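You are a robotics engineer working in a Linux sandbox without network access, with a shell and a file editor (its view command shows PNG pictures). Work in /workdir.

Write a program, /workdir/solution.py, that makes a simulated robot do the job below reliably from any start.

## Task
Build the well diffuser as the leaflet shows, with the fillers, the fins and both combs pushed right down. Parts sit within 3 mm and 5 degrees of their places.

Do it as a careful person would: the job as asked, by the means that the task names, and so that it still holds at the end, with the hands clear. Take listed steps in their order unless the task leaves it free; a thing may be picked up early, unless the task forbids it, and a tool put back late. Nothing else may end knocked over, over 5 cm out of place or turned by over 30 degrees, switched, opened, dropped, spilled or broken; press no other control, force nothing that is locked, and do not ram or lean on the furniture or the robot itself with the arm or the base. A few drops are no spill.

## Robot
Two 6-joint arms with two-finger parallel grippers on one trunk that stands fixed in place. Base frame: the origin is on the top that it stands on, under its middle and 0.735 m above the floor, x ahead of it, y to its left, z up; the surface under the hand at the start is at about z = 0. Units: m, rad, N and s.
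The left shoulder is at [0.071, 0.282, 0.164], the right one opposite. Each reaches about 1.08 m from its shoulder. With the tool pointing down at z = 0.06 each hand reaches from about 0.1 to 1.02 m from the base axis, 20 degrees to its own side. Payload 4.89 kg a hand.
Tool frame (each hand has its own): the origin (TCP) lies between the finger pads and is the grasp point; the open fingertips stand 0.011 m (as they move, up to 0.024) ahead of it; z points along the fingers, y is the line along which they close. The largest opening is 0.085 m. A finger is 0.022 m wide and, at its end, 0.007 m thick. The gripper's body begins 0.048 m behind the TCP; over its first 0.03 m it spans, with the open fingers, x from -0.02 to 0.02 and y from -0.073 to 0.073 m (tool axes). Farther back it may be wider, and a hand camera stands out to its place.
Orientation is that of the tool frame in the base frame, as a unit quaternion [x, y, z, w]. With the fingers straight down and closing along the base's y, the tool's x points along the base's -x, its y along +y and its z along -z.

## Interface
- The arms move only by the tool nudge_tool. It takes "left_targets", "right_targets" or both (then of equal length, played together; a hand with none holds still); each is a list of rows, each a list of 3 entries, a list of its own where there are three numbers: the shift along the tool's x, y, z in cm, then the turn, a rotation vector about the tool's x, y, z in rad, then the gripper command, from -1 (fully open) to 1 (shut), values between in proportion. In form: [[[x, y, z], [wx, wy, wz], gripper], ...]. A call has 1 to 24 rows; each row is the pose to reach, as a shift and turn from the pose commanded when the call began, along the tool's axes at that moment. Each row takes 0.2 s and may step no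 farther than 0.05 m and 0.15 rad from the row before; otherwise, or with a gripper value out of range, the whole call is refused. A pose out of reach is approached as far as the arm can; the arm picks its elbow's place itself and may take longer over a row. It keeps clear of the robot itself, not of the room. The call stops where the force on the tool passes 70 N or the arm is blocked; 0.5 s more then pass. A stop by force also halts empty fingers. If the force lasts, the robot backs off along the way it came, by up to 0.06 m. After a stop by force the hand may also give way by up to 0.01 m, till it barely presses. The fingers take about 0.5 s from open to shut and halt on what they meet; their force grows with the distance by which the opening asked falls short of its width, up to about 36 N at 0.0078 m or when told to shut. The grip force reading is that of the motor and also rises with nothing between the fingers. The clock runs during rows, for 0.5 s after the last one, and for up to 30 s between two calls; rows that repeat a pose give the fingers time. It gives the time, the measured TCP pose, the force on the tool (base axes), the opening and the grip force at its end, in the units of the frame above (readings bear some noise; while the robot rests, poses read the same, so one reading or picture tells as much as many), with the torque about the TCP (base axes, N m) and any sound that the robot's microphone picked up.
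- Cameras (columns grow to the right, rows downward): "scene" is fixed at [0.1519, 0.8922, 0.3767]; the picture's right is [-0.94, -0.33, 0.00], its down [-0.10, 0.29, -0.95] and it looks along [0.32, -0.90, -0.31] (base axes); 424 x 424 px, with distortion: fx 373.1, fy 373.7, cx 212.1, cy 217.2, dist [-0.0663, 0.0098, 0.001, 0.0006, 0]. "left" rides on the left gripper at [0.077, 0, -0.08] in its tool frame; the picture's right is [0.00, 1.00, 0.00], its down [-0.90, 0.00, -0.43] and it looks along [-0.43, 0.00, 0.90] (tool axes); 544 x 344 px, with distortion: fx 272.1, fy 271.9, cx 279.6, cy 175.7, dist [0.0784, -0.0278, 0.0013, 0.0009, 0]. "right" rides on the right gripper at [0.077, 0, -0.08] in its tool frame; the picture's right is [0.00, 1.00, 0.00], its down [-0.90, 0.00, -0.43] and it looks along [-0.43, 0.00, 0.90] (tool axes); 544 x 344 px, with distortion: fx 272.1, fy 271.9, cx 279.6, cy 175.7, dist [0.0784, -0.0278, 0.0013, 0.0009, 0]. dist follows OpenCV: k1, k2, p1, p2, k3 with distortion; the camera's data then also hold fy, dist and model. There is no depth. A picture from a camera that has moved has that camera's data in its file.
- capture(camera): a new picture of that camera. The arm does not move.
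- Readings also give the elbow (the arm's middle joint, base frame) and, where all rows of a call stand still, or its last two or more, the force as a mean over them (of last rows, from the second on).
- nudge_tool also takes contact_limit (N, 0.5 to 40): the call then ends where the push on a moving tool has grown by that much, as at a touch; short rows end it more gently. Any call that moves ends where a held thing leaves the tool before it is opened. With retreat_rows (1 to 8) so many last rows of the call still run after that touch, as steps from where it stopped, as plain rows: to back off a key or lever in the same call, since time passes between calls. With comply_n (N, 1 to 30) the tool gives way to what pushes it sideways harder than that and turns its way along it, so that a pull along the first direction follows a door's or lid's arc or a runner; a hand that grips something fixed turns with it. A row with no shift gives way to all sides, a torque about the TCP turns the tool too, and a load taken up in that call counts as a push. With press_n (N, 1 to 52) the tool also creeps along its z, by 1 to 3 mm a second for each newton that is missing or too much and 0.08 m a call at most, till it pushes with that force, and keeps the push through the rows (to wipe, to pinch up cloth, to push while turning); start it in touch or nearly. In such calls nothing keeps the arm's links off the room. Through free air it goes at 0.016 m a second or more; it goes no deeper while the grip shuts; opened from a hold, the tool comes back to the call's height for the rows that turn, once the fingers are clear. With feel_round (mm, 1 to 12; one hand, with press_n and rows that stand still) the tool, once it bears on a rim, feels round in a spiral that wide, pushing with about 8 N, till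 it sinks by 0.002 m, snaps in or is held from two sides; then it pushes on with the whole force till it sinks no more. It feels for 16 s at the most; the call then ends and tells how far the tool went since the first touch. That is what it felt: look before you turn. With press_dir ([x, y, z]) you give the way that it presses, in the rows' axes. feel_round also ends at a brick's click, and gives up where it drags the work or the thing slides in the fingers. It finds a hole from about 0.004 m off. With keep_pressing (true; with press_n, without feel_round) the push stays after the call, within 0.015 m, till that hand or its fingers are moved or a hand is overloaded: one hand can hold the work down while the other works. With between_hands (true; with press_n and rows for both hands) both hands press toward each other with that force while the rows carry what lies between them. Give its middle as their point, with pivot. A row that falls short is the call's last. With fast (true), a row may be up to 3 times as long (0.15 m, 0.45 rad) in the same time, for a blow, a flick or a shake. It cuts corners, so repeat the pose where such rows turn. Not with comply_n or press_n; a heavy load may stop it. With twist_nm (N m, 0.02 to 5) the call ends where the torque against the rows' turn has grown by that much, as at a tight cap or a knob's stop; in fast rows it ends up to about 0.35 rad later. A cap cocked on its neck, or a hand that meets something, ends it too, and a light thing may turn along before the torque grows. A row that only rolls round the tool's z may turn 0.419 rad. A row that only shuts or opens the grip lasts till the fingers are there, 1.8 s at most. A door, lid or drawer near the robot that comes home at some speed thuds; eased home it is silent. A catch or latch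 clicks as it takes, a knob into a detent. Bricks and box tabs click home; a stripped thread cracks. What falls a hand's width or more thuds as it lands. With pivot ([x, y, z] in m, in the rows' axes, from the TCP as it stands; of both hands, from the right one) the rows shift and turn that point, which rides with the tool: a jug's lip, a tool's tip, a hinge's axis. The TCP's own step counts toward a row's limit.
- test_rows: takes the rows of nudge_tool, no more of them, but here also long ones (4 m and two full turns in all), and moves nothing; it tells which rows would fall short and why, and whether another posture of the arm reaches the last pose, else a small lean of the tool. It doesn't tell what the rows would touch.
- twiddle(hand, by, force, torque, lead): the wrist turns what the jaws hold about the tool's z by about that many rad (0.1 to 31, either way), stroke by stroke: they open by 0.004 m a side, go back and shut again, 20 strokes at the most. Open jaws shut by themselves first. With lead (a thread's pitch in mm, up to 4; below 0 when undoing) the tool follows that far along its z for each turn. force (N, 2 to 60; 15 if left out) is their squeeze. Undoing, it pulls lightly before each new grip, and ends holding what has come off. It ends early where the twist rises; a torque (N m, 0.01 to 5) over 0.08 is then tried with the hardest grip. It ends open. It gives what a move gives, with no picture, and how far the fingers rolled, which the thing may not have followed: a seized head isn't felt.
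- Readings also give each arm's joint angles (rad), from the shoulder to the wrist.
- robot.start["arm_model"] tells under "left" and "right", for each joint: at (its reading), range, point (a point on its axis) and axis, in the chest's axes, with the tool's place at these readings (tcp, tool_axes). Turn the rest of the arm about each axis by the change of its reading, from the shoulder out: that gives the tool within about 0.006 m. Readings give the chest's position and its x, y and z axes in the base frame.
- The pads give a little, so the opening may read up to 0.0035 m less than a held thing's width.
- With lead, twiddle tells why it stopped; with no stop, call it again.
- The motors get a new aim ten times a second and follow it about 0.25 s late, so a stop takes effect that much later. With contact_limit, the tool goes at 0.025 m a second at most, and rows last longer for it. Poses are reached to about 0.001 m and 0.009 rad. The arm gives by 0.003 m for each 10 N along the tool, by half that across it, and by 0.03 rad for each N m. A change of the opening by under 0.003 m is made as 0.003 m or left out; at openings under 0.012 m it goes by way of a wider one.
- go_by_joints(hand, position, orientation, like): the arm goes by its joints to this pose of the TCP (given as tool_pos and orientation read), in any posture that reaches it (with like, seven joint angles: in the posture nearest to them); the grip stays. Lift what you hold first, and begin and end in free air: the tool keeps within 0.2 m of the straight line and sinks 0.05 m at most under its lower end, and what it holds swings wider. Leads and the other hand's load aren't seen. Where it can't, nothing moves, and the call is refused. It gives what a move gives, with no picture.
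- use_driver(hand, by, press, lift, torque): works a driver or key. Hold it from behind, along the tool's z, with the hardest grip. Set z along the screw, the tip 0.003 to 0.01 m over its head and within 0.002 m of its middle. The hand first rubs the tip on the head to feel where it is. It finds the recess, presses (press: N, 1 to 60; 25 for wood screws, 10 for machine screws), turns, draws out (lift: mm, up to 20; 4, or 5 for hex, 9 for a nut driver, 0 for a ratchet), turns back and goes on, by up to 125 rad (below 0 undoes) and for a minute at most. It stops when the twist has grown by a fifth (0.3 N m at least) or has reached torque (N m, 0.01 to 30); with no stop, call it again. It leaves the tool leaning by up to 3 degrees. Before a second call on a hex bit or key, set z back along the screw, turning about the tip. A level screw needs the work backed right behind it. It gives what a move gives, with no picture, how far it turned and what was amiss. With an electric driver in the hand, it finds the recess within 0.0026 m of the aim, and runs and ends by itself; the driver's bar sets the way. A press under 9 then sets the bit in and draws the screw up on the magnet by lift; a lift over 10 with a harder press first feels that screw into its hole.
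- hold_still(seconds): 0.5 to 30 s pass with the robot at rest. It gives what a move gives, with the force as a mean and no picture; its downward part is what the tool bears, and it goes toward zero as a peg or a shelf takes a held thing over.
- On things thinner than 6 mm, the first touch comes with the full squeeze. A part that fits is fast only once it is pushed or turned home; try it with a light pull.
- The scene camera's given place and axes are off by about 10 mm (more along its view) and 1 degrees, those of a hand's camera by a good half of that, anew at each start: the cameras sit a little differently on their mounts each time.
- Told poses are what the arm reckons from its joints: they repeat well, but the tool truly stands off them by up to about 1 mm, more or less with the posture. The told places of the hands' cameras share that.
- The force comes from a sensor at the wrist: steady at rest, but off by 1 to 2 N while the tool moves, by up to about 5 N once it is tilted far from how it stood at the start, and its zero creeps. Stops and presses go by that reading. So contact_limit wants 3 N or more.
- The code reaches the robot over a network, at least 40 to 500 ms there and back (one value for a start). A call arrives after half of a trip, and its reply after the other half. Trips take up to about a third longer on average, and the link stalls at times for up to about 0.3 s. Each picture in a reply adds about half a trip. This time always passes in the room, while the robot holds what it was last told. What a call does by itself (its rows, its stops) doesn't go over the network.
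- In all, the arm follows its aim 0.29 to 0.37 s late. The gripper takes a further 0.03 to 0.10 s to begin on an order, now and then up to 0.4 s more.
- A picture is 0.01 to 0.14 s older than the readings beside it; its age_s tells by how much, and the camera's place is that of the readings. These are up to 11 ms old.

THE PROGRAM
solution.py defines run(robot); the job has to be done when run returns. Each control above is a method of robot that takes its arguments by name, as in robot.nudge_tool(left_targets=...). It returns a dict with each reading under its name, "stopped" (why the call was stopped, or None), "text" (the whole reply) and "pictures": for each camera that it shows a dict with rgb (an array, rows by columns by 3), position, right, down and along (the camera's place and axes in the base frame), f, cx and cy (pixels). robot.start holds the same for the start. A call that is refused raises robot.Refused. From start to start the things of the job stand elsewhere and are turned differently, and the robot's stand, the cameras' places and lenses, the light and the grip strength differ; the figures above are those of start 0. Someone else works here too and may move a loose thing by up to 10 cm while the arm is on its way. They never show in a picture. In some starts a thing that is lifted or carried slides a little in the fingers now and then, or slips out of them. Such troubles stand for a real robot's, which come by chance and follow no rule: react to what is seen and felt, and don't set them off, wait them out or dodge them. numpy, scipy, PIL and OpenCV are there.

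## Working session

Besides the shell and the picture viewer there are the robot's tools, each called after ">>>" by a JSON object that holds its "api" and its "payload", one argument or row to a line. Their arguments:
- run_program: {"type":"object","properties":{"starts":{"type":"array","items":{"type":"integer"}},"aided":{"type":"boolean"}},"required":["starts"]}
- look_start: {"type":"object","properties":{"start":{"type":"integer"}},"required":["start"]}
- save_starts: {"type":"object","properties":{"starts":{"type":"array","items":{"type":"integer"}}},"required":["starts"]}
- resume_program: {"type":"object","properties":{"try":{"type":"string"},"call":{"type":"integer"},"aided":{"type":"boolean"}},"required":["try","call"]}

Start 0 reads:
time: 0.0
left_tool_pos: [0.6633, 0.3325, 0.3009]
left_orientation: [0.001, 1.0, 0.0, 0.001]
left_ft_force: [0.0, 0.0, 0.0]
left_torque: [0.0, 0.0, 0.0]
left_grip_width: 0.0851
left_grasp_force: 0.0
left_joint angles: [-0.079, 0.246, 0.0, 1.41, 1.656, 1.571, -0.079]
left_elbow: [0.1641, 0.421, 0.5759]
right_tool_pos: [0.5897, -0.1652, 0.3157]
right_orientation: [0.0, 1.0, 0.001, 0.0]
right_ft_force: [0.0, 0.0, 0.0]
right_torque: [0.0, 0.0, 0.0]
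right_grip_width: 0.0851
right_grasp_force: 0.1
right_joint angles: [0.218, 0.192, 0.0, 1.44, 1.632, 1.571, 0.218]
right_elbow: [0.1371, -0.396, 0.581]
chest position: [0.0, 0.0001, 0.1639]
chest axes: [[1.0, -0.0004, 0.0], [0.0004, 1.0, 0.0], [0.0, 0.0, 1.0]]
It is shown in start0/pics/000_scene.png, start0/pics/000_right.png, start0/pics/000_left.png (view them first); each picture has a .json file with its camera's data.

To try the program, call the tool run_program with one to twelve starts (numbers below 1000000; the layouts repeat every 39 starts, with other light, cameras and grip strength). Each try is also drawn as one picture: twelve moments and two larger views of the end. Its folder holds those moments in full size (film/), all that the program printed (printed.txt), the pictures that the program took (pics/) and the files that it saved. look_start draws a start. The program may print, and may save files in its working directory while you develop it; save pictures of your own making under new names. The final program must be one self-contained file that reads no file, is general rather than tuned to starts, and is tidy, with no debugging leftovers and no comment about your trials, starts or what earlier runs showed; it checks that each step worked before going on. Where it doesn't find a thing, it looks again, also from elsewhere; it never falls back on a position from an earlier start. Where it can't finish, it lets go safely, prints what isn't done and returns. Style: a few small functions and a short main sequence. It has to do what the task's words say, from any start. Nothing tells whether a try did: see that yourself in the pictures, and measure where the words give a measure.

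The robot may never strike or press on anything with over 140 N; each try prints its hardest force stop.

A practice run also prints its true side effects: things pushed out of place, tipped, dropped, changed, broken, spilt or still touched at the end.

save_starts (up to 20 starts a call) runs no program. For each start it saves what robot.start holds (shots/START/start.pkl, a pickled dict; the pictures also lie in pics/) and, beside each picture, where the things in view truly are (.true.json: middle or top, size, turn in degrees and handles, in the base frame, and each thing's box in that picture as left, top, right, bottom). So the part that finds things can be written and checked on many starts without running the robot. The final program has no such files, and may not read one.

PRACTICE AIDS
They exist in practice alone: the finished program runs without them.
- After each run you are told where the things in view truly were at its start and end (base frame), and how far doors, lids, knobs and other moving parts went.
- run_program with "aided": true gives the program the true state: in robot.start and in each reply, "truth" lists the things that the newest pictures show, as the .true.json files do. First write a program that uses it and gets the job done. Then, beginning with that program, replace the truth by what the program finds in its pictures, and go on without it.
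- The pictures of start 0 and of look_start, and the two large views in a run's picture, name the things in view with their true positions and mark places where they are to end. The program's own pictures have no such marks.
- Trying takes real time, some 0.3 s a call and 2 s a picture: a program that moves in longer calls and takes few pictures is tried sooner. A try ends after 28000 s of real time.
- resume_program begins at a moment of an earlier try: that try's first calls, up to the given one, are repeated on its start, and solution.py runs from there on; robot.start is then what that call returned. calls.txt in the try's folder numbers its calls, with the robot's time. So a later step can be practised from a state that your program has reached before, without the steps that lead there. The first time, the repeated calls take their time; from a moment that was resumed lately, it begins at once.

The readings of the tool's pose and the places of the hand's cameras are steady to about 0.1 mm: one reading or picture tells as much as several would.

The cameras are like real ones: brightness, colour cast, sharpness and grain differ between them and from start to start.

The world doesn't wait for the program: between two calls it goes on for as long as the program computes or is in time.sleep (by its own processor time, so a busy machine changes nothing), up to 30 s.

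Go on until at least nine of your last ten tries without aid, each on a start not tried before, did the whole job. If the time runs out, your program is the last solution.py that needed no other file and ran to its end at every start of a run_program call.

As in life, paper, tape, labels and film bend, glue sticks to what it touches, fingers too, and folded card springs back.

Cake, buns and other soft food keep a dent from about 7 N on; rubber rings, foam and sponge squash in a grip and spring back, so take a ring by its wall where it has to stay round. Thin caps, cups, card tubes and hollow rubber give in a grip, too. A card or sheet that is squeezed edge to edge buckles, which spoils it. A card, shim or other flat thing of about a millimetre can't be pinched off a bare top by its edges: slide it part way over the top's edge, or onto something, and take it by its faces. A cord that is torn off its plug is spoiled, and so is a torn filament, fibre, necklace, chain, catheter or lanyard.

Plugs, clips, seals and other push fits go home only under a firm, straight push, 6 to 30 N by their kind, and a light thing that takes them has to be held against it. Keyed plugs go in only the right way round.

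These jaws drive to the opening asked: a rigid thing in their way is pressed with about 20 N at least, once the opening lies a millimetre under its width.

```bash
cd /workdir; ls -laR . | head -60; nproc; free -g; python3 -c "import cv2, numpy, scipy; print(cv2.__version__, numpy.__version__, scipy.__version__)"
```

```text
.:
total 16
drwxr-xr-x  4 agent agent 4096 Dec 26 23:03 .
drwxr-xr-x 22 root  root  4096 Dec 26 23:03 ..
drwxr-xr-x  2 agent agent 4096 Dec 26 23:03 pics
drwxr-xr-x  3 agent agent 4096 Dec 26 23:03 start0

./pics:
total 8
drwxr-xr-x 2 agent agent 4096 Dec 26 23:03 .
drwxr-xr-x 4 agent agent 4096 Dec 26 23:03 ..

./start0:
total 12
drwxr-xr-x 3 agent agent 4096 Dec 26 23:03 .
drwxr-xr-x 4 agent agent 4096 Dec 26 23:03 ..
drwxr-xr-x 2 agent agent 4096 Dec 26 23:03 pics

./start0/pics:
total 720
drwxr-xr-x 2 agent agent   4096 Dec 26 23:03 .
drwxr-xr-x 3 agent agent   4096 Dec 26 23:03 ..
-rw-r--r-- 1 agent agent    274 Jan  1  1970 000_left.json
-rw-r--r-- 1 agent agent 225766 Jan  1  1970 000_left.png
-rw-r--r-- 1 agent agent    272 Jan  1  1970 000_right.json
-rw-r--r-- 1 agent agent 237441 Jan  1  1970 000_right.png
-rw-r--r-- 1 agent agent    275 Jan  1  1970 000_scene.json
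-rw-r--r-- 1 agent agent 249817 Jan  1  1970 000_scene.png
2
               total        used        free      shared  buff/cache   available
Mem:               3           0           3           0           0           3
Swap:              0           0           0
4.12.0 2.3.5 1.16.1
```

View /workdir/start0/pics/000_scene.png

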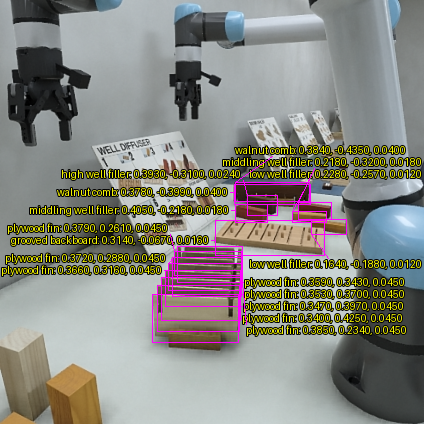

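View /workdir/start0/pics/000_right.png

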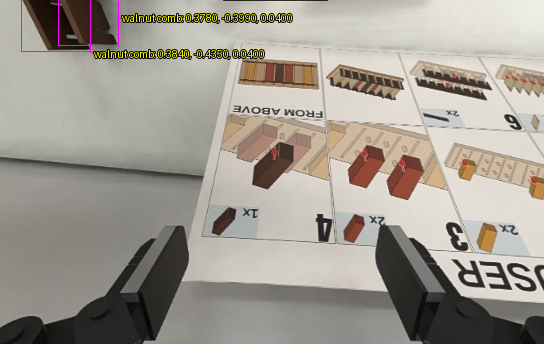

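View /workdir/start0/pics/000_left.png

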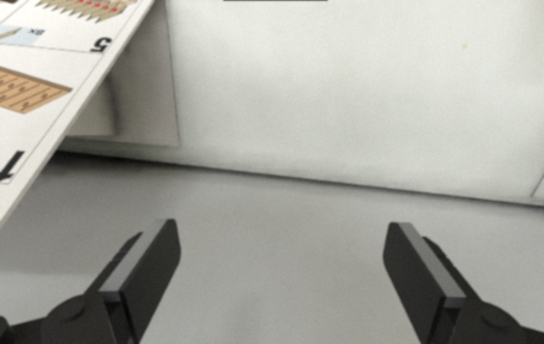

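>>> {"api": "save_starts", "payload": {
  "starts": [0,1,2,3,4,5,6,7,8,9,10,11,12,13,14,15,16,17,18,19]
}}

```text
shots/0: start.pkl, pics/000_scene.true.json, pics/000_right.true.json, pics/000_left.true.json
shots/1: start.pkl, pics/000_scene.true.json, pics/000_right.true.json, pics/000_left.true.json
shots/2: start.pkl, pics/000_scene.true.json, pics/000_right.true.json, pics/000_left.true.json
shots/3: start.pkl, pics/000_scene.true.json, pics/000_right.true.json, pics/000_left.true.json
shots/4: start.pkl, pics/000_scene.true.json, pics/000_right.true.json, pics/000_left.true.json
shots/5: start.pkl, pics/000_scene.true.json, pics/000_right.true.json, pics/000_left.true.json
shots/6: start.pkl, pics/000_scene.true.json, pics/000_right.true.json, pics/000_left.true.json
shots/7: start.pkl, pics/000_scene.true.json, pics/000_right.true.json, pics/000_left.true.json
shots/8: start.pkl, pics/000_scene.true.json, pics/000_right.true.json, pics/000_left.true.json
shots/9: start.pkl, pics/000_scene.true.json, pics/000_right.true.json, pics/000_left.true.json
shots/10: start.pkl, pics/000_scene.true.json, pics/000_right.true.json, pics/000_left.true.json
shots/11: start.pkl, pics/000_scene.true.json, pics/000_right.true.json, pics/000_left.true.json
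shots/12: start.pkl, pics/000_scene.true.json, pics/000_right.true.json, pics/000_left.true.json
shots/13: start.pkl, pics/000_scene.true.json, pics/000_right.true.json, pics/000_left.true.json
shots/14: start.pkl, pics/000_scene.true.json, pics/000_right.true.json, pics/000_left.true.json
shots/15: start.pkl, pics/000_scene.true.json, pics/000_right.true.json, pics/000_left.true.json
shots/16: start.pkl, pics/000_scene.true.json, pics/000_right.true.json, pics/000_left.true.json
shots/17: start.pkl, pics/000_scene.true.json, pics/000_right.true.json, pics/000_left.true.json
shots/18: start.pkl, pics/000_scene.true.json, pics/000_right.true.json, pics/000_left.true.json
shots/19: start.pkl, pics/000_scene.true.json, pics/000_right.true.json, pics/000_left.true.json
```

```bash
cd /workdir; cat start0/pics/*.json; ls -R shots | head -40
```

```text
{"position": [0.5867, 0.3329, 0.3813], "right": [-0.0005, 1.0, -0.0015], "down": [0.9022, 0.001, 0.4314], "along": [0.4314, -0.0011, -0.9022], "f": 272.1, "cx": 279.6, "cy": 175.7, "fy": 271.9, "dist": [0.0784, -0.0278, 0.0013, 0.0009, 0], "model": "radial", "age_s": 0.052}{"position": [0.5127, -0.1656, 0.3952], "right": [-0.0011, 1.0, 0.0001], "down": [0.9023, 0.001, 0.4312], "along": [0.4312, 0.0006, -0.9023], "f": 272.1, "cx": 279.6, "cy": 175.7, "fy": 271.9, "dist": [0.0784, -0.0278, 0.0013, 0.0009, 0], "model": "radial", "age_s": 0.02}{"position": [0.1519, 0.8922, 0.3767], "right": [-0.9428, -0.3333, 0.0], "down": [-0.1022, 0.289, -0.9519], "along": [0.3173, -0.8974, -0.3065], "f": 373.1, "cx": 212.1, "cy": 217.2, "fy": 373.7, "dist": [-0.0663, 0.0098, 0.001, 0.0006, 0], "model": "radial", "age_s": 0.051}shots:
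0
1
10
11
12
13
14
15
16
17
18
19
2
3
4
5
6
7
8
9

shots/0:
pics
start.pkl

shots/0/pics:
000_left.json
000_left.png
000_left.true.json
000_right.json
000_right.png
000_right.true.json
000_scene.json
000_scene.png
000_scene.true.json

shots/1:
pics
start.pkl
```

>>> {"api": "save_starts", "payload": {
  "starts": [20,21,22,23,24,25,26,27]
}}

```text
shots/20: start.pkl, pics/000_scene.true.json, pics/000_right.true.json, pics/000_left.true.json
shots/21: start.pkl, pics/000_scene.true.json, pics/000_right.true.json, pics/000_left.true.json
shots/22: start.pkl, pics/000_scene.true.json, pics/000_right.true.json, pics/000_left.true.json
shots/23: start.pkl, pics/000_scene.true.json, pics/000_right.true.json, pics/000_left.true.json
shots/24: start.pkl, pics/000_scene.true.json, pics/000_right.true.json, pics/000_left.true.json
shots/25: start.pkl, pics/000_scene.true.json, pics/000_right.true.json, pics/000_left.true.json
shots/26: start.pkl, pics/000_scene.true.json, pics/000_right.true.json, pics/000_left.true.json
shots/27: start.pkl, pics/000_scene.true.json, pics/000_right.true.json, pics/000_left.true.json
```

```bash
cd /workdir; cat shots/0/pics/000_scene.true.json; echo; python3 -c "
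import pickle
s=pickle.load(open('shots/0/start.pkl','rb'))
for k,v in s.items():
    if k=='pictures':
        for c,p in v.items(): print(c,{a:(b if a!='rgb' else b.shape) for a,b in p.items()})
    else: print(k,':',v)
"
```

```text
{"time_s": 0.0, "things": [{"name": "grooved backboard", "centre": [0.314, -0.067, 0.016], "size": [0.276, 0.152, 0.032], "yaw": -178.0, "tilt": 0, "foot_top_z": [0.0, 0.032], "box": [215, 220, 324, 255]}, {"name": "low well filler", "centre": [0.164, -0.188, 0.012], "size": [0.029, 0.1, 0.024], "yaw": -96.0, "tilt": 0, "foot_top_z": [0.0, 0.024], "box": [311, 219, 346, 234]}, {"name": "low well filler", "centre": [0.228, -0.257, 0.012], "size": [0.029, 0.1, 0.024], "yaw": -88.0, "tilt": 0, "foot_top_z": [0.0, 0.024], "box": [292, 211, 326, 222]}, {"name": "middling well filler", "centre": [0.218, -0.32, 0.018], "size": [0.029, 0.1, 0.036], "yaw": -100.0, "tilt": 0, "foot_top_z": [0.0, 0.036], "box": [298, 202, 331, 219]}, {"name": "middling well filler", "centre": [0.405, -0.218, 0.018], "size": [0.029, 0.1, 0.036], "yaw": -109.0, "tilt": 0, "foot_top_z": [0.0, 0.036], "box": [235, 204, 267, 222]}, {"name": "high well filler", "centre": [0.393, -0.31, 0.024], "size": [0.029, 0.1, 0.048], "yaw": -109.0, "tilt": 0, "foot_top_z": [0.0, 0.048], "box": [247, 195, 277, 215]}, {"name": "plywood fin", "centre": [0.34, 0.425, 0.045], "size": [0.13, 0.004, 0.074], "yaw": 13.0, "tilt": 0, "foot_top_z": [0.008, 0.082], "box": [152, 294, 238, 342]}, {"name": "plywood fin", "centre": [0.347, 0.397, 0.045], "size": [0.13, 0.004, 0.074], "yaw": 13.0, "tilt": 0, "foot_top_z": [0.008, 0.082], "box": [157, 285, 239, 331]}, {"name": "plywood fin", "centre": [0.353, 0.37, 0.045], "size": [0.13, 0.004, 0.074], "yaw": 13.0, "tilt": 0, "foot_top_z": [0.008, 0.082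], "box": [161, 277, 240, 320]}, {"name": "plywood fin", "centre": [0.359, 0.343, 0.045], "size": [0.13, 0.004, 0.074], "yaw": 13.0, "tilt": 0, "foot_top_z": [0.008, 0.082], "box": [165, 270, 240, 306]}, {"name": "plywood fin", "centre": [0.366, 0.316, 0.045], "size": [0.13, 0.004, 0.074], "yaw": 13.0, "tilt": 0, "foot_top_z": [0.008, 0.082], "box": [168, 263, 241, 290]}, {"name": "plywood fin", "centre": [0.372, 0.288, 0.045], "size": [0.13, 0.004, 0.074], "yaw": 13.0, "tilt": 0, "foot_top_z": [0.008, 0.082], "box": [172, 257, 241, 296]}, {"name": "plywood fin", "centre": [0.379, 0.261, 0.045], "size": [0.13, 0.004, 0.074], "yaw": 13.0, "tilt": 0, "foot_top_z": [0.008, 0.082], "box": [174, 251, 241, 275]}, {"name": "plywood fin", "centre": [0.385, 0.234, 0.045], "size": [0.13, 0.004, 0.074], "yaw": 13.0, "tilt": 0, "foot_top_z": [0.008, 0.082], "box": [177, 246, 242, 282]}, {"name": "walnut comb", "centre": [0.378, -0.399, 0.04], "size": [0.266, 0.006, 0.064], "yaw": 10.0, "tilt": 0, "foot_top_z": [0.008, 0.072], "box": [234, 184, 310, 204]}, {"name": "walnut comb", "centre": [0.384, -0.435, 0.04], "size": [0.266, 0.006, 0.064], "yaw": 10.0, "tilt": 0, "foot_top_z": [0.008, 0.072], "box": [235, 182, 309, 201]}]}
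stopped : None
text : time: 0.0
left_tool_pos: [0.6633, 0.3325, 0.3009]
left_orientation: [0.001, 1.0, 0.0, 0.001]
left_ft_force: [0.0, 0.0, 0.0]
left_torque: [0.0, 0.0, 0.0]
left_grip_width: 0.0851
left_grasp_force: 0.0
left_joint angles: [-0.079, 0.246, 0.0, 1.41, 1.656, 1.571, -0.079]
left_elbow: [0.1641, 0.421, 0.5759]
right_tool_pos: [0.5897, -0.1652, 0.3157]
right_orientation: [0.0, 1.0, 0.001, 0.0]
right_ft_force: [0.0, 0.0, 0.0]
right_torque: [0.0, 0.0, 0.0]
right_grip_width: 0.0851
right_grasp_force: 0.1
right_joint angles: [0.218, 0.192, 0.0, 1.44, 1.632, 1.571, 0.218]
right_elbow: [0.1371, -0.396, 0.581]
chest position: [0.0, 0.0001, 0.1639]
chest axes: [[1.0, -0.0004, 0.0], [0.0004, 1.0, 0.0], [0.0, 0.0, 1.0]]
time : 0.0
left_tool_pos : [0.6633, 0.3325, 0.3009]
left_orientation : [0.001, 1.0, 0.0, 0.001]
left_ft_force : [0.0, 0.0, 0.0]
left_torque : [0.0, 0.0, 0.0]
left_grip_width : 0.0851
left_grasp_force : 0.0
left_joint angles : [-0.079, 0.246, 0.0, 1.41, 1.656, 1.571, -0.079]
left_elbow : [0.1641, 0.421, 0.5759]
right_tool_pos : [0.5897, -0.1652, 0.3157]
right_orientation : [0.0, 1.0, 0.001, 0.0]
right_ft_force : [0.0, 0.0, 0.0]
right_torque : [0.0, 0.0, 0.0]
right_grip_width : 0.0851
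right_grasp_force : 0.1
right_joint angles : [0.218, 0.192, 0.0, 1.44, 1.632, 1.571, 0.218]
right_elbow : [0.1371, -0.396, 0.581]
chest position : [0.0, 0.0001, 0.1639]
chest axes : [[1.0, -0.0004, 0.0], [0.0004, 1.0, 0.0], [0.0, 0.0, 1.0]]
scene {'position': array([0.1519, 0.8922, 0.3767]), 'right': array([-0.9428, -0.3333,  0.    ]), 'down': array([-0.1022,  0.289 , -0.9519]), 'along': array([ 0.3173, -0.8974, -0.3065]), 'f': 373.1, 'cx': 212.1, 'cy': 217.2, 'fy': 373.7, 'dist': array([-0.0663,  0.0098,  0.001 ,  0.0006,  0.    ]), 'model': 'radial', 'age_s': 0.051, 'rgb': (424, 424, 3)}
right {'position': array([ 0.5127, -0.1656,  0.3952]), 'right': array([-1.1e-03,  1.0e+00,  1.0e-04]), 'down': array([0.9023, 0.001 , 0.4312]), 'along': array([ 4.312e-01,  6.000e-04, -9.023e-01]), 'f': 272.1, 'cx': 279.6, 'cy': 175.7, 'fy': 271.9, 'dist': array([ 0.0784, -0.0278,  0.0013,  0.0009,  0.    ]), 'model': 'radial', 'age_s': 0.02, 'rgb': (344, 544, 3)}
left {'position': array([0.5867, 0.3329, 0.3813]), 'right': array([-5.0e-04,  1.0e+00, -1.5e-03]), 'down': array([0.9022, 0.001 , 0.4314]), 'along': array([ 0.4314, -0.0011, -0.9022]), 'f': 272.1, 'cx': 279.6, 'cy': 175.7, 'fy': 271.9, 'dist': array([ 0.0784, -0.0278,  0.0013,  0.0009,  0.    ]), 'model': 'radial', 'age_s': 0.052, 'rgb': (344, 544, 3)}
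arm_model : {'left': {'at': [-0.07837, 0.24627, 0.0, 1.40953, 1.65667, 1.57027, -0.07871], 'range': [[-2.96706, 2.96706], [-1.65806, 1.95477], [0.0, 0.0], [0.03491, 2.86234], [-1.15192, 4.76475], [-2.96706, 2.96706], [-3.05433, 3.05433]], 'point': [[0.06, 0.42, 0.0], [0.0708, 0.2824, 0.0], [0.0708, 0.2824, 0.0], [0.1639, 0.4211, 0.4122], [0.5532, 0.4517, 0.3789], [0.5632, 0.3251, 0.3789], [0.663, 0.3328, 0.279]], 'axis': [[0.0, 0.0, -1.0], [-0.0782, 0.9969, 0.0], [0.0, 0.0, 0.0], [-0.0782, 0.9969, 0.0], [0.0782, -0.9969, 0.0], [0.9969, 0.0782, 0.001], [-0.001, 0.0004, 1.0]], 'slides': [False, False, False, False, False, False, False], 'tcp': [0.6631, 0.3328, 0.137], 'tool_axes': [[-1.0, 0.0005, -0.001], [0.0005, 1.0, -0.0004], [0.001, -0.0004, -1.0]]}, 'right': {'at': [0.21834, 0.19146, 0.0, 1.43937, 1.63171, 1.56992, 0.21817], 'range': [[-2.96706, 2.96706], [-1.65806, 1.95477], [0.0, 0.0], [0.03491, 2.86234], [-1.15192, 4.76475], [-2.96706, 2.96706], [-3.05433, 3.05433]], 'point': [[0.06, -0.42, 0.0], [0.0301, -0.2853, 0.0], [0.0301, -0.2853, 0.0], [0.1374, -0.3956, 0.4173], [0.5194, -0.3109, 0.3937], [0.4919, -0.1869, 0.3937], [0.5896, -0.1651, 0.2938]], 'axis': [[0.0, 0.0, 1.0], [-0.2166, 0.9763, 0.0], [0.0, 0.0, 0.0], [-0.2166, 0.9763, 0.0], [0.2166, -0.9763, 0.0], [-0.9763, -0.2166, -0.0007], [0.0005, 0.001, -1.0]], 'slides': [False, False, False, False, False, False, False], 'tcp': [0.5897, -0.165, 0.1517], 'tool_axes': [[-1.0, -0.0002, -0.0005], [-0.0002, 1.0, 0.001], [0.0005, 0.001, -1.0]]}}
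```

>>> {"api": "save_starts", "payload": {
  "starts": [28,29,30,31,32,33,34,35,36,37,38]
}}

```text
shots/28: start.pkl, pics/000_scene.true.json, pics/000_right.true.json, pics/000_left.true.json
shots/29: start.pkl, pics/000_scene.true.json, pics/000_right.true.json, pics/000_left.true.json
shots/30: start.pkl, pics/000_scene.true.json, pics/000_right.true.json, pics/000_left.true.json
shots/31: start.pkl, pics/000_scene.true.json, pics/000_right.true.json, pics/000_left.true.json
shots/32: start.pkl, pics/000_scene.true.json, pics/000_right.true.json, pics/000_left.true.json
shots/33: start.pkl, pics/000_scene.true.json, pics/000_right.true.json, pics/000_left.true.json
shots/34: start.pkl, pics/000_scene.true.json, pics/000_right.true.json, pics/000_left.true.json
shots/35: start.pkl, pics/000_scene.true.json, pics/000_right.true.json, pics/000_left.true.json
shots/36: start.pkl, pics/000_scene.true.json, pics/000_right.true.json, pics/000_left.true.json
shots/37: start.pkl, pics/000_scene.true.json, pics/000_right.true.json, pics/000_left.true.json
shots/38: start.pkl, pics/000_scene.true.json, pics/000_right.true.json, pics/000_left.true.json
```

```bash
cd /workdir; mkdir -p dev; cat > dev/mont.py <<'E'
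import sys, cv2, numpy as np
def montage(paths, out, cols=3, scale=1.0):
    ims=[cv2.imread(p) for p in paths]
    ims=[cv2.resize(i,None,fx=scale,fy=scale,interpolation=cv2.INTER_CUBIC) for i in ims]
    h=max(i.shape[0] for i in ims); w=max(i.shape[1] for i in ims)
    rows=(len(ims)+cols-1)//cols
    M=np.zeros((rows*h,cols*w,3),np.uint8)
    for k,i in enumerate(ims):
        r,c=divmod(k,cols); M[r*h:r*h+i.shape[0],c*w:c*w+i.shape[1]]=i
        cv2.putText(M,str(k),(c*w+3,r*h+14),0,0.5,(0,0,255),1)
    cv2.imwrite(out,M)
if __name__=='__main__':
    montage(sys.argv[4:],sys.argv[1],int(sys.argv[2]),float(sys.argv[3]))
E
python3 dev/mont.py dev/m.png 4 1 $(for i in 0 1 2 3 4 5 6 7 8 9 10 11; do echo shots/$i/pics/000_scene.png; done)
```

```text
(no output)
```

View /workdir/dev/m.png

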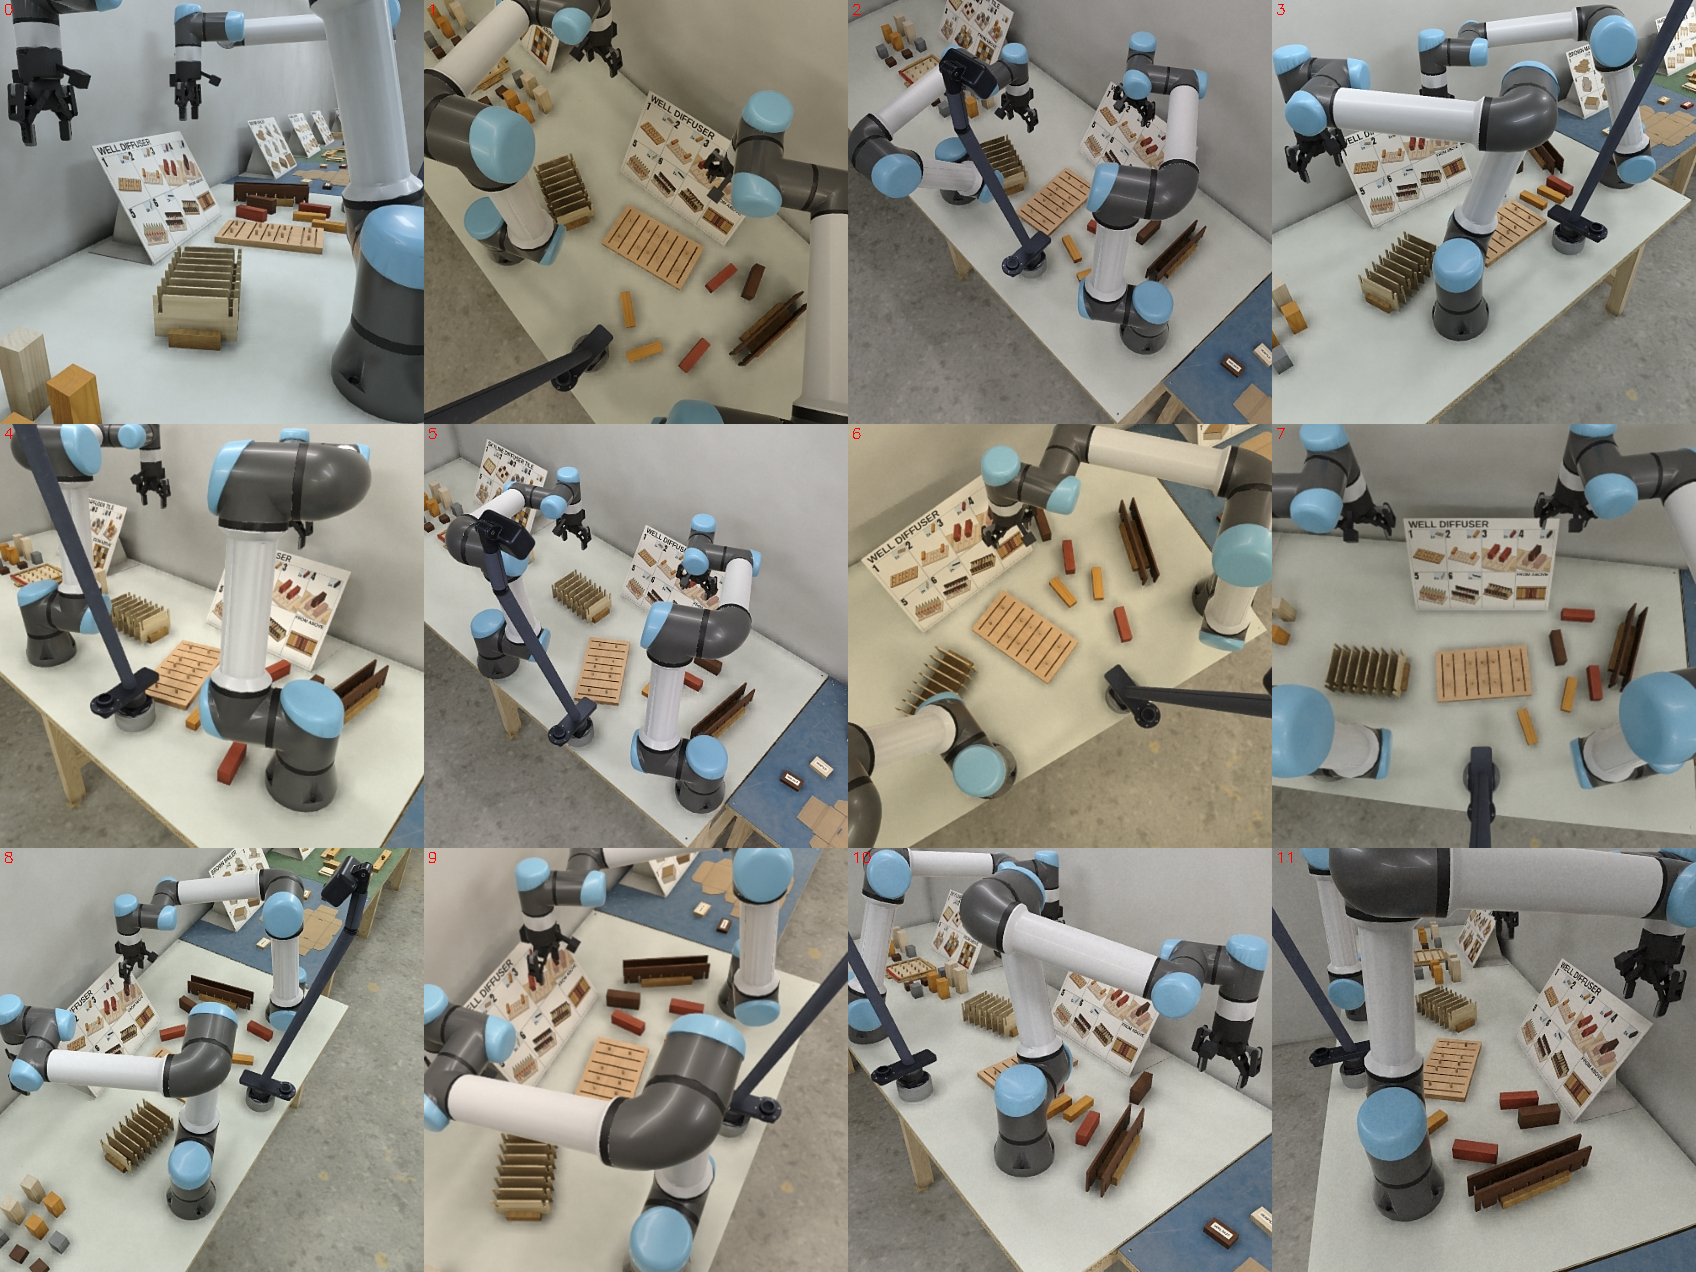

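```bash
cd /workdir; cat > dev/lay.py <<'E'
import json,glob,pickle,numpy as np
for s in range(39):
    th={}
    for c in ['scene','left','right']:
        for t in json.load(open(f'shots/{s}/pics/000_{c}.true.json'))['things']:
            th[(t['name'],tuple(t['centre']))]=t
    st=pickle.load(open(f'shots/{s}/start.pkl','rb'))
    o=f"{s:2d} "
    fins=[t for t in th.values() if 'fin' in t['name']]
    for t in th.values():
        if 'board' in t['name']: o+=f"B{t['centre'][:2]} {t['yaw']} "
    if fins: o+=f"F{len(fins)} {np.mean([t['centre'][:2] for t in fins],0).round(3)} {fins[0]['yaw']} "
    cb=[t for t in th.values() if 'comb' in t['name']]
    if cb: o+=f"C{len(cb)} {np.mean([t['centre'][:2] for t in cb],0).round(3)} {[c['yaw'] for c in cb]} "
    for t in th.values():
        if 'filler' in t['name']: o+=f"{t['name'][0]}({t['centre'][0]:.2f},{t['centre'][1]:.2f},{t['yaw']:.0f}) "
    print(o)
    print('     ', set((t['name'],tuple(t['size']),tuple(t['foot_top_z'])) for t in th.values() if not any(k in t['name'] for k in ['fin','comb','filler','board'])), st['left_tool_pos'], st['right_tool_pos'], st['chest position'])
E
python3 dev/lay.py; python3 - <<'E'
import json
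S=set()
for s in range(39):
    for c in ['scene','left','right']:
        for t in json.load(open(f'/workdir/shots/{s}/pics/000_{c}.true.json'))['things']:
            S.add((t['name'],tuple(t['size']),tuple(t['foot_top_z']),t['tilt'],tuple(t.keys())))
for x in sorted(S): print(x)
E
```

```text
 0 B[0.314, -0.067] -178.0 F8 [0.363 0.329] 13.0 C2 [ 0.381 -0.417] [10.0, 10.0] l(0.16,-0.19,-96) l(0.23,-0.26,-88) m(0.22,-0.32,-100) m(0.41,-0.22,-109) h(0.39,-0.31,-109) 
      set() [0.6633, 0.3325, 0.3009] [0.5897, -0.1652, 0.3157] [0.0, 0.0001, 0.1639]
 1 B[0.351, 0.08] -79.0 F8 [0.29  0.402] -25.0 C2 [ 0.384 -0.328] [-10.0, -10.0] l(0.16,0.01,-37) l(0.10,-0.11,-120) m(0.19,-0.21,-91) m(0.41,-0.14,81) h(0.46,-0.21,-74) 
      set() [0.5891, 0.5009, 0.2819] [0.4735, -0.0211, 0.3465] [0.0001, -0.0001, 0.1639]
 2 B[0.25, 0.112] -179.0 F8 [0.222 0.362] -24.0 C2 [ 0.342 -0.339] [-3.0, -3.0] l(0.13,-0.06,156) l(0.10,-0.17,-119) m(0.25,-0.09,10) h(0.36,-0.22,-92) 
      {('leaflet', (0.42, 0.193, 0.265), (0.0, 0.265))} [0.263, 0.286, 0.2785] [0.4746, -0.011, 0.3468] [-0.0001, -0.0001, 0.1639]
 3 B[0.188, 0.1] -94.0 F8 [0.271 0.436] 11.0 C2 [ 0.344 -0.344] [-30.0, -30.0] l(0.20,-0.09,-90) l(0.17,-0.16,-89) m(0.18,-0.21,-95) m(0.34,-0.06,67) h(0.40,-0.21,76) 
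      set() [0.4316, 0.5074, 0.3469] [0.4667, 0.0862, 0.267] [-0.0002, 0.0001, 0.164]
 4 B[0.214, 0.017] -168.0 F8 [0.325 0.317] -4.0 C2 [ 0.36  -0.416] [-13.0, -13.0] l(0.10,-0.13,-85) m(0.01,-0.28,101) m(0.35,-0.20,72) h(0.32,-0.32,-97) 
      {('leaflet', (0.42, 0.193, 0.265), (0.0, 0.265))} [0.6199, 0.4734, 0.3318] [0.5522, -0.1011, 0.3176] [0.0001, 0.0001, 0.1639]
 5 B[0.249, 0.091] 27.0 F9 [0.468 0.365] -8.0 C2 [ 0.314 -0.353] [-12.0, -12.0] l(0.30,-0.09,-90) m(0.38,-0.18,-180) h(0.48,-0.20,178) 
      {('leaflet', (0.42, 0.193, 0.265), (0.0, 0.265))} [0.5183, 0.4233, 0.2493] [0.5556, -0.0775, 0.248] [0.0003, -0.0, 0.164]
 6 B[0.311, 0.119] -162.0 F8 [0.321 0.407] 25.0 C2 [ 0.34  -0.332] [-23.0, -23.0] l(0.35,-0.05,-88) l(0.31,-0.15,-123) m(0.17,-0.13,-114) m(0.43,-0.13,-121) h(0.57,-0.14,-109) 
      set() [0.1922, 1.0648, 0.22] [0.4743, 0.0254, 0.2779] [-0.0001, -0.0, 0.1638]
 7 B[0.291, -0.005] 94.0 F8 [0.291 0.332] -6.0 C2 [ 0.362 -0.442] [-21.0, -21.0] l(0.13,-0.13,-73) l(0.23,-0.26,-105) m(0.26,-0.33,91) m(0.47,-0.30,176) h(0.36,-0.23,-82) 
      set() [0.5537, 0.269, 0.3364] [0.5663, -0.1972, 0.3492] [0.0001, 0.0, 0.1641]
 8 B[0.296, 0.033] 171.0 F8 [0.297 0.317] -14.0 C2 [ 0.324 -0.396] [3.0, 3.0] l(0.13,-0.13,106) m(0.11,-0.29,-102) m(0.41,-0.14,133) h(0.40,-0.29,-108) 
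      {('leaflet', (0.42, 0.193, 0.265), (0.0, 0.265))} [0.5337, 0.42, 0.3257] [0.5433, -0.1405, 0.2635] [-0.0001, 0.0002, 0.1641]
 9 B[0.333, -0.001] -86.0 F9 [0.422 0.311] 19.0 C2 [ 0.312 -0.436] [25.0, 25.0] m(0.21,-0.32,-85) m(0.35,-0.21,-101) h(0.40,-0.28,-80) 
      {('leaflet', (0.42, 0.193, 0.265), (0.0, 0.265))} [0.5466, 0.2745, 0.2538] [0.5443, -0.1345, 0.2469] [-0.0001, 0.0002, 0.1641]
10 B[0.307, -0.15] 176.0 F8 [0.419 0.156] 10.0 C2 [ 0.21  -0.589] [18.0, 18.0] l(0.23,-0.35,-91) l(0.28,-0.40,-85) m(0.23,-0.48,-68) m(0.26,-0.29,84) h(0.46,-0.47,105) 
      set() [0.6165, 0.0804, 0.2711] [0.3535, -0.7427, 0.2589] [-0.0001, -0.0001, 0.1641]
11 B[0.262, -0.06] -121.0 F8 [0.344 0.248] 22.0 C2 [ 0.302 -0.502] [2.0, 2.0] l(0.14,-0.27,-64) m(0.22,-0.40,-122) m(0.39,-0.28,-108) h(0.40,-0.36,-102) 
      {('leaflet', (0.42, 0.193, 0.265), (0.0, 0.265))} [0.5367, 0.1625, 0.3189] [0.6113, -0.3851, 0.3098] [0.0001, 0.0, 0.1639]
12 B[0.319, 0.018] -170.0 F8 [0.351 0.287] 4.0 C2 [ 0.402 -0.395] [-34.0, -34.0] l(0.22,-0.15,-85) l(0.28,-0.21,-76) m(0.21,-0.28,-113) m(0.42,-0.13,-77) h(0.42,-0.24,72) 
      set() [0.5013, 0.2521, 0.3201] [0.5275, -0.1908, 0.3355] [-0.0, 0.0001, 0.1638]
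13 B[0.346, 0.043] -180.0 F8 [0.412 0.411] 14.0 C2 [ 0.332 -0.314] [-2.0, -2.0] l(0.28,-0.07,-95) l(0.29,-0.20,-107) m(0.17,-0.19,-119) m(0.41,-0.10,-93) h(0.41,-0.20,-119) 
      set() [0.5323, 0.4942, 0.3007] [0.5604, -0.0194, 0.3059] [-0.0002, -0.0002, 0.1641]
14 B[0.426, 0.036] -92.0 F8 [0.424 0.319] -30.0 C2 [ 0.374 -0.399] [-17.0, -17.0] l(0.28,-0.16,-139) m(0.15,-0.25,-85) m(0.47,-0.17,-105) h(0.43,-0.26,-121) 
      {('leaflet', (0.42, 0.193, 0.265), (0.0, 0.265))} [0.5769, 0.3171, 0.3068] [0.5861, -0.1505, 0.297] [0.0, 0.0, 0.164]
15 B[0.257, 0.029] 161.0 F8 [0.31  0.292] 12.0 C2 [ 0.382 -0.436] [-14.0, -14.0] l(0.16,-0.16,-117) l(0.17,-0.25,-84) m(0.19,-0.35,-130) m(0.40,-0.15,-109) h(0.42,-0.28,-84) 
      set() [0.5542, 0.3383, 0.2431] [0.5456, -0.1302, 0.2819] [-0.0, 0.0001, 0.164]
16 B[0.369, 0.117] 156.0 F8 [0.348 0.433] -12.0 C2 [ 0.288 -0.33 ] [-20.0, -20.0] l(0.36,-0.06,-69) l(0.29,-0.16,-101) m(0.15,-0.17,-78) m(0.41,-0.15,-72) h(0.54,-0.20,-73) 
      set() [0.3089, 0.7528, 0.2868] [0.473, 0.039, 0.3] [0.0001, -0.0001, 0.1639]
17 B[0.218, -0.068] -150.0 F8 [0.375 0.258] -15.0 C2 [ 0.342 -0.496] [-2.0, -2.0] l(0.26,-0.24,-85) l(0.22,-0.34,-105) m(0.41,-0.28,-82) h(0.37,-0.37,64) 
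      {('leaflet', (0.42, 0.193, 0.265), (0.0, 0.265))} [0.5163, 0.219, 0.3394] [0.5227, -0.2043, 0.3044] [-0.0002, 0.0001, 0.164]
18 B[0.289, 0.098] 19.0 F8 [0.349 0.418] 7.0 C2 [ 0.441 -0.288] [-4.0, -4.0] l(0.21,-0.07,-87) l(0.22,-0.15,-118) m(0.21,-0.24,-93) m(0.38,-0.14,2) h(0.50,-0.21,-84) 
      set() [0.5465, 0.5138, 0.3274] [0.3882, 0.0151, 0.3393] [0.0002, 0.0002, 0.1638]
19 B[0.344, -0.523] 90.0 F8 [ 0.246 -0.189] 0.0 C2 [ 0.107 -0.923] [-7.0, -7.0] l(0.09,-0.59,-90) l(0.14,-0.70,-131) m(0.08,-0.81,-90) m(0.33,-0.76,-107) h(0.35,-0.82,-82) 
      set() [0.3871, -0.0246, 0.3408] [0.1584, -0.7992, 0.2796] [0.0001, -0.0002, 0.164]
20 B[0.312, 0.107] -3.0 F8 [0.324 0.388] 21.0 C2 [ 0.294 -0.349] [1.0, 1.0] l(0.26,-0.06,33) l(0.30,-0.16,-90) m(0.14,-0.16,-77) m(0.43,-0.12,-75) h(0.42,-0.23,131) 
      set() [0.4666, 0.408, 0.3286] [0.4718, 0.0506, 0.2841] [0.0001, 0.0, 0.1641]
21 B[0.31, 0.015] 20.0 F8 [0.455 0.305] -12.0 C2 [ 0.466 -0.381] [9.0, 9.0] l(0.29,-0.14,-88) l(0.25,-0.20,-96) m(0.26,-0.27,-109) m(0.42,-0.16,-113) h(0.40,-0.28,-99) 
      set() [0.5172, 0.3236, 0.2638] [0.5733, -0.2252, 0.2791] [0.0001, 0.0, 0.164]
22 B[0.347, 0.075] -88.0 F8 [0.358 0.418] 12.0 C2 [ 0.212 -0.318] [-10.0, -10.0] l(0.21,0.08,2) l(0.15,-0.10,-103) m(0.32,-0.23,-82) m(0.38,-0.12,-92) h(0.46,-0.18,-94) 
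      set() [0.3392, 0.7354, 0.2562] [0.4747, 0.0084, 0.2849] [-0.0001, 0.0001, 0.164]
23 B[0.266, 0.123] -166.0 F8 [0.454 0.398] 3.0 C2 [ 0.288 -0.347] [-19.0, -19.0] l(0.24,-0.03,98) l(0.29,-0.14,-81) m(0.32,-0.23,-106) m(0.39,-0.08,-13) h(0.43,-0.20,26) 
      set() [0.4484, 0.4673, 0.2573] [0.3889, 0.005, 0.3477] [0.0001, 0.0, 0.164]
24 B[0.307, 0.043] 97.0 F8 [0.276 0.359] -3.0 C2 [ 0.307 -0.375] [-1.0, -1.0] l(0.23,-0.14,-94) l(0.10,-0.11,-130) m(0.10,-0.25,-102) m(0.41,-0.17,-78) h(0.40,-0.25,-98) 
      set() [0.5947, 0.4715, 0.2865] [0.5497, -0.1109, 0.2808] [-0.0, 0.0001, 0.164]
25 B[0.236, 0.053] 23.0 F8 [0.422 0.326] -4.0 C2 [ 0.328 -0.362] [3.0, 3.0] l(0.21,-0.13,-89) l(0.29,-0.22,-90) m(0.23,-0.27,-101) m(0.35,-0.12,-72) h(0.44,-0.24,-105) 
      set() [0.4789, 0.3704, 0.3314] [0.5466, -0.126, 0.2679] [0.0001, -0.0001, 0.164]
26 B[0.226, -0.005] 4.0 F9 [0.311 0.355] 14.0 C2 [ 0.326 -0.364] [-7.0, -7.0] l(-0.00,-0.14,-79) m(0.10,-0.28,-110) m(0.35,-0.16,6) 
      {('leaflet', (0.42, 0.193, 0.265), (0.0, 0.265))} [0.4773, 0.2941, 0.3172] [0.4667, -0.0884, 0.3488] [-0.0, -0.0001, 0.1639]
27 B[0.214, 0.072] -13.0 F8 [0.296 0.395] -10.0 C1 [ 0.311 -0.325] [-29.0] l(0.27,-0.08,-91) l(0.13,-0.10,-121) m(0.11,-0.21,-97) m(0.38,-0.14,104) h(0.30,-0.21,-99) 
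      {('leaflet', (0.42, 0.193, 0.265), (0.0, 0.265))} [0.4955, 0.5402, 0.2787] [0.4735, 0.0372, 0.257] [0.0001, 0.0002, 0.1639]
28 B[0.268, 0.141] 8.0 F8 [0.457 0.418] -9.0 C2 [ 0.3   -0.338] [-9.0, -9.0] l(0.34,-0.03,-62) l(0.16,-0.07,-75) m(0.16,-0.17,-94) m(0.44,-0.11,-98) h(0.41,-0.24,-82) 
      set() [0.4939, 0.45, 0.3247] [0.4723, 0.0497, 0.2424] [-0.0001, -0.0, 0.1641]
29 B[0.222, 0.041] 138.0 F8 [0.364 0.33 ] -29.0 C2 [ 0.33  -0.366] [-17.0, -17.0] l(0.22,-0.14,-91) l(0.24,-0.23,-120) m(0.12,-0.26,-127) m(0.39,-0.16,-105) 
      {('leaflet', (0.42, 0.193, 0.265), (0.0, 0.265))} [0.5759, 0.4788, 0.3013] [0.5495, -0.114, 0.3096] [0.0001, 0.0001, 0.164]
30 B[0.213, 0.116] -90.0 F8 [0.404 0.323] -8.0 C2 [ 0.43  -0.346] [19.0, 19.0] l(0.41,0.01,-90) l(0.19,-0.07,-109) m(0.27,-0.23,-86) m(0.46,-0.07,-82) h(0.42,-0.22,-128) 
      set() [0.58, 0.4355, 0.2821] [0.5595, -0.0408, 0.2759] [-0.0001, -0.0002, 0.164]
31 B[0.314, 0.114] -152.0 F8 [0.336 0.414] -4.0 C2 [ 0.294 -0.322] [-2.0, -2.0] l(0.22,-0.08,-76) l(0.34,-0.14,-89) m(0.21,-0.23,-84) m(0.44,-0.06,-81) h(0.52,-0.20,-96) 
      set() [0.4647, 0.4203, 0.3211] [0.5606, -0.0166, 0.2431] [0.0001, 0.0, 0.1638]
32 B[0.371, 0.025] 28.0 F8 [0.304 0.363] 28.0 C2 [ 0.418 -0.377] [3.0, 3.0] l(0.29,-0.15,-94) l(0.23,-0.20,-97) m(0.37,-0.26,-95) m(0.48,-0.16,-99) h(0.51,-0.24,-76) 
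      set() [0.5366, 0.3409, 0.3015] [0.62, -0.1697, 0.3071] [-0.0, -0.0, 0.1641]
33 B[0.351, 0.073] 176.0 F8 [0.33  0.308] -20.0 C2 [ 0.403 -0.396] [19.0, 19.0] l(0.24,-0.13,-104) l(0.20,-0.21,-95) m(0.26,-0.27,-95) m(0.41,-0.07,-105) h(0.49,-0.19,119) 
      set() [0.648, 0.4747, 0.2825] [0.6113, -0.1023, 0.2478] [0.0, -0.0001, 0.1638]
34 B[0.309, 0.103] 0.0 F8 [0.329 0.371] -25.0 C2 [ 0.29  -0.323] [-15.0, -15.0] l(0.23,-0.04,124) l(0.22,-0.12,-102) m(0.31,-0.22,-92) m(0.38,-0.12,-75) h(0.44,-0.22,-107) 
      set() [0.4892, 0.5006, 0.3473] [0.5612, -0.0123, 0.3045] [0.0002, 0.0001, 0.1641]
35 B[0.206, 0.041] -94.0 F8 [0.251 0.345] -29.0 C2 [ 0.367 -0.36 ] [1.0, 1.0] l(0.16,-0.20,-96) m(0.19,-0.28,-92) m(0.42,-0.15,-114) h(0.32,-0.29,-80) 
      {('leaflet', (0.42, 0.193, 0.265), (0.0, 0.265))} [0.5042, 0.3596, 0.2633] [0.4701, -0.0662, 0.2482] [0.0001, 0.0002, 0.164]
36 B[0.343, 0.027] -75.0 F8 [0.324 0.366] -12.0 C2 [ 0.331 -0.401] [-33.0, -33.0] l(0.17,-0.05,82) l(0.16,-0.21,-71) m(0.19,-0.28,-94) m(0.40,-0.17,-90) h(0.40,-0.22,-86) 
      set() [0.6769, 0.4285, 0.2739] [0.552, -0.0991, 0.3] [0.0001, 0.0, 0.1639]
37 B[0.221, 0.021] 170.0 F8 [0.295 0.327] 3.0 C2 [ 0.34 -0.38] [1.0, 1.0] l(0.24,-0.13,-78) l(0.25,-0.21,-71) m(0.07,-0.24,-63) m(0.47,-0.22,-81) h(0.31,-0.30,-96) 
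      set() [0.4849, 0.3782, 0.2989] [0.5592, -0.0488, 0.2473] [-0.0002, -0.0, 0.1641]
38 B[0.279, 0.101] -93.0 F8 [0.398 0.428] -34.0 C2 [ 0.302 -0.304] [-10.0, -10.0] l(0.17,-0.10,-102) m(0.28,-0.22,-95) m(0.43,-0.10,-80) h(0.43,-0.18,-84) 
      {('leaflet', (0.42, 0.193, 0.265), (0.0, 0.265))} [0.4406, 0.4145, 0.3087] [0.5606, -0.022, 0.2676] [-0.0001, -0.0, 0.1641]
('grooved backboard', (0.276, 0.152, 0.032), (0.0, 0.032), 0, ('name', 'centre', 'size', 'yaw', 'tilt', 'foot_top_z'))
('grooved backboard', (0.276, 0.152, 0.032), (0.0, 0.032), 0, ('name', 'centre', 'size', 'yaw', 'tilt', 'foot_top_z', 'box'))
('high well filler', (0.029, 0.1, 0.048), (0.0, 0.048), 0, ('name', 'centre', 'size', 'yaw', 'tilt', 'foot_top_z'))
('high well filler', (0.029, 0.1, 0.048), (0.0, 0.048), 0, ('name', 'centre', 'size', 'yaw', 'tilt', 'foot_top_z', 'box'))
('leaflet', (0.42, 0.193, 0.265), (0.0, 0.265), 0, ('name', 'centre', 'size', 'yaw', 'tilt', 'foot_top_z', 'box'))
('low well filler', (0.029, 0.1, 0.024), (0.0, 0.024), 0, ('name', 'centre', 'size', 'yaw', 'tilt', 'foot_top_z'))
('low well filler', (0.029, 0.1, 0.024), (0.0, 0.024), 0, ('name', 'centre', 'size', 'yaw', 'tilt', 'foot_top_z', 'box'))
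('middling well filler', (0.029, 0.1, 0.036), (0.0, 0.036), 0, ('name', 'centre', 'size', 'yaw', 'tilt', 'foot_top_z'))
('middling well filler', (0.029, 0.1, 0.036), (0.0, 0.036), 0, ('name', 'centre', 'size', 'yaw', 'tilt', 'foot_top_z', 'box'))
('plywood fin', (0.13, 0.004, 0.074), (0.008, 0.082), 0, ('name', 'centre', 'size', 'yaw', 'tilt', 'foot_top_z'))
('plywood fin', (0.13, 0.004, 0.074), (0.008, 0.082), 0, ('name', 'centre', 'size', 'yaw', 'tilt', 'foot_top_z', 'box'))
('slotted fin holder', (0.23, 0.08, 0.026), (0.0, 0.026), 0, ('name', 'centre', 'size', 'yaw', 'tilt', 'foot_top_z'))
('slotted fin holder', (0.23, 0.08, 0.026), (0.0, 0.026), 0, ('name', 'centre', 'size', 'yaw', 'tilt', 'foot_top_z', 'box'))
('walnut comb', (0.266, 0.006, 0.064), (0.008, 0.072), 0, ('name', 'centre', 'size', 'yaw', 'tilt', 'foot_top_z'))
('walnut comb', (0.266, 0.006, 0.064), (0.008, 0.072), 0, ('name', 'centre', 'size', 'yaw', 'tilt', 'foot_top_z', 'box'))
```

>>> {"api": "look_start", "payload": {
  "start": 7
}}

```text
time: 0.0
left_tool_pos: [0.5537, 0.269, 0.3364]
left_orientation: [0.0, 1.0, 0.0, 0.001]
left_ft_force: [0.0, 0.0, 0.0]
left_torque: [0.0, 0.0, 0.0]
left_grip_width: 0.0851
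left_grasp_force: 0.1
left_joint angles: [0.033, 0.014, 0.0, 1.583, 1.599, 1.571, 0.033]
left_elbow: [0.066, 0.4129, 0.589]
right_tool_pos: [0.5663, -0.1972, 0.3492]
right_orientation: [0.0, 1.0, 0.0, 0.0]
right_ft_force: [0.0, 0.0, 0.0]
right_torque: [0.0, 0.0, 0.0]
right_grip_width: 0.0851
right_grasp_force: 0.1
right_joint angles: [0.171, 0.106, 0.0, 1.452, 1.559, 1.571, 0.169]
right_elbow: [0.1029, -0.406, 0.5871]
chest position: [0.0001, 0.0, 0.1641]
chest axes: [[1.0, -0.0004, 0.0], [0.0004, 1.0, 0.0], [0.0, 0.0, 1.0]]
pictures: runs/004_start7/pics/000_scene.png, runs/004_start7/pics/000_right.png, runs/004_start7/pics/000_left.png
```

View /workdir/runs/004_start7/pics/000_scene.png

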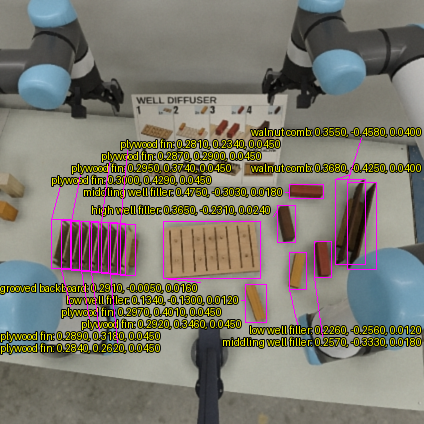

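```bash
cd /workdir; ls -R runs | head -30; python3 dev/mont.py dev/m.png 3 1.3 $(for i in 19 10 6 16 22 26; do echo shots/$i/pics/000_scene.png; done)
```

```text
runs:
004_start7

runs/004_start7:
pics

runs/004_start7/pics:
000_left.json
000_left.png
000_right.json
000_right.png
000_scene.json
000_scene.png
```

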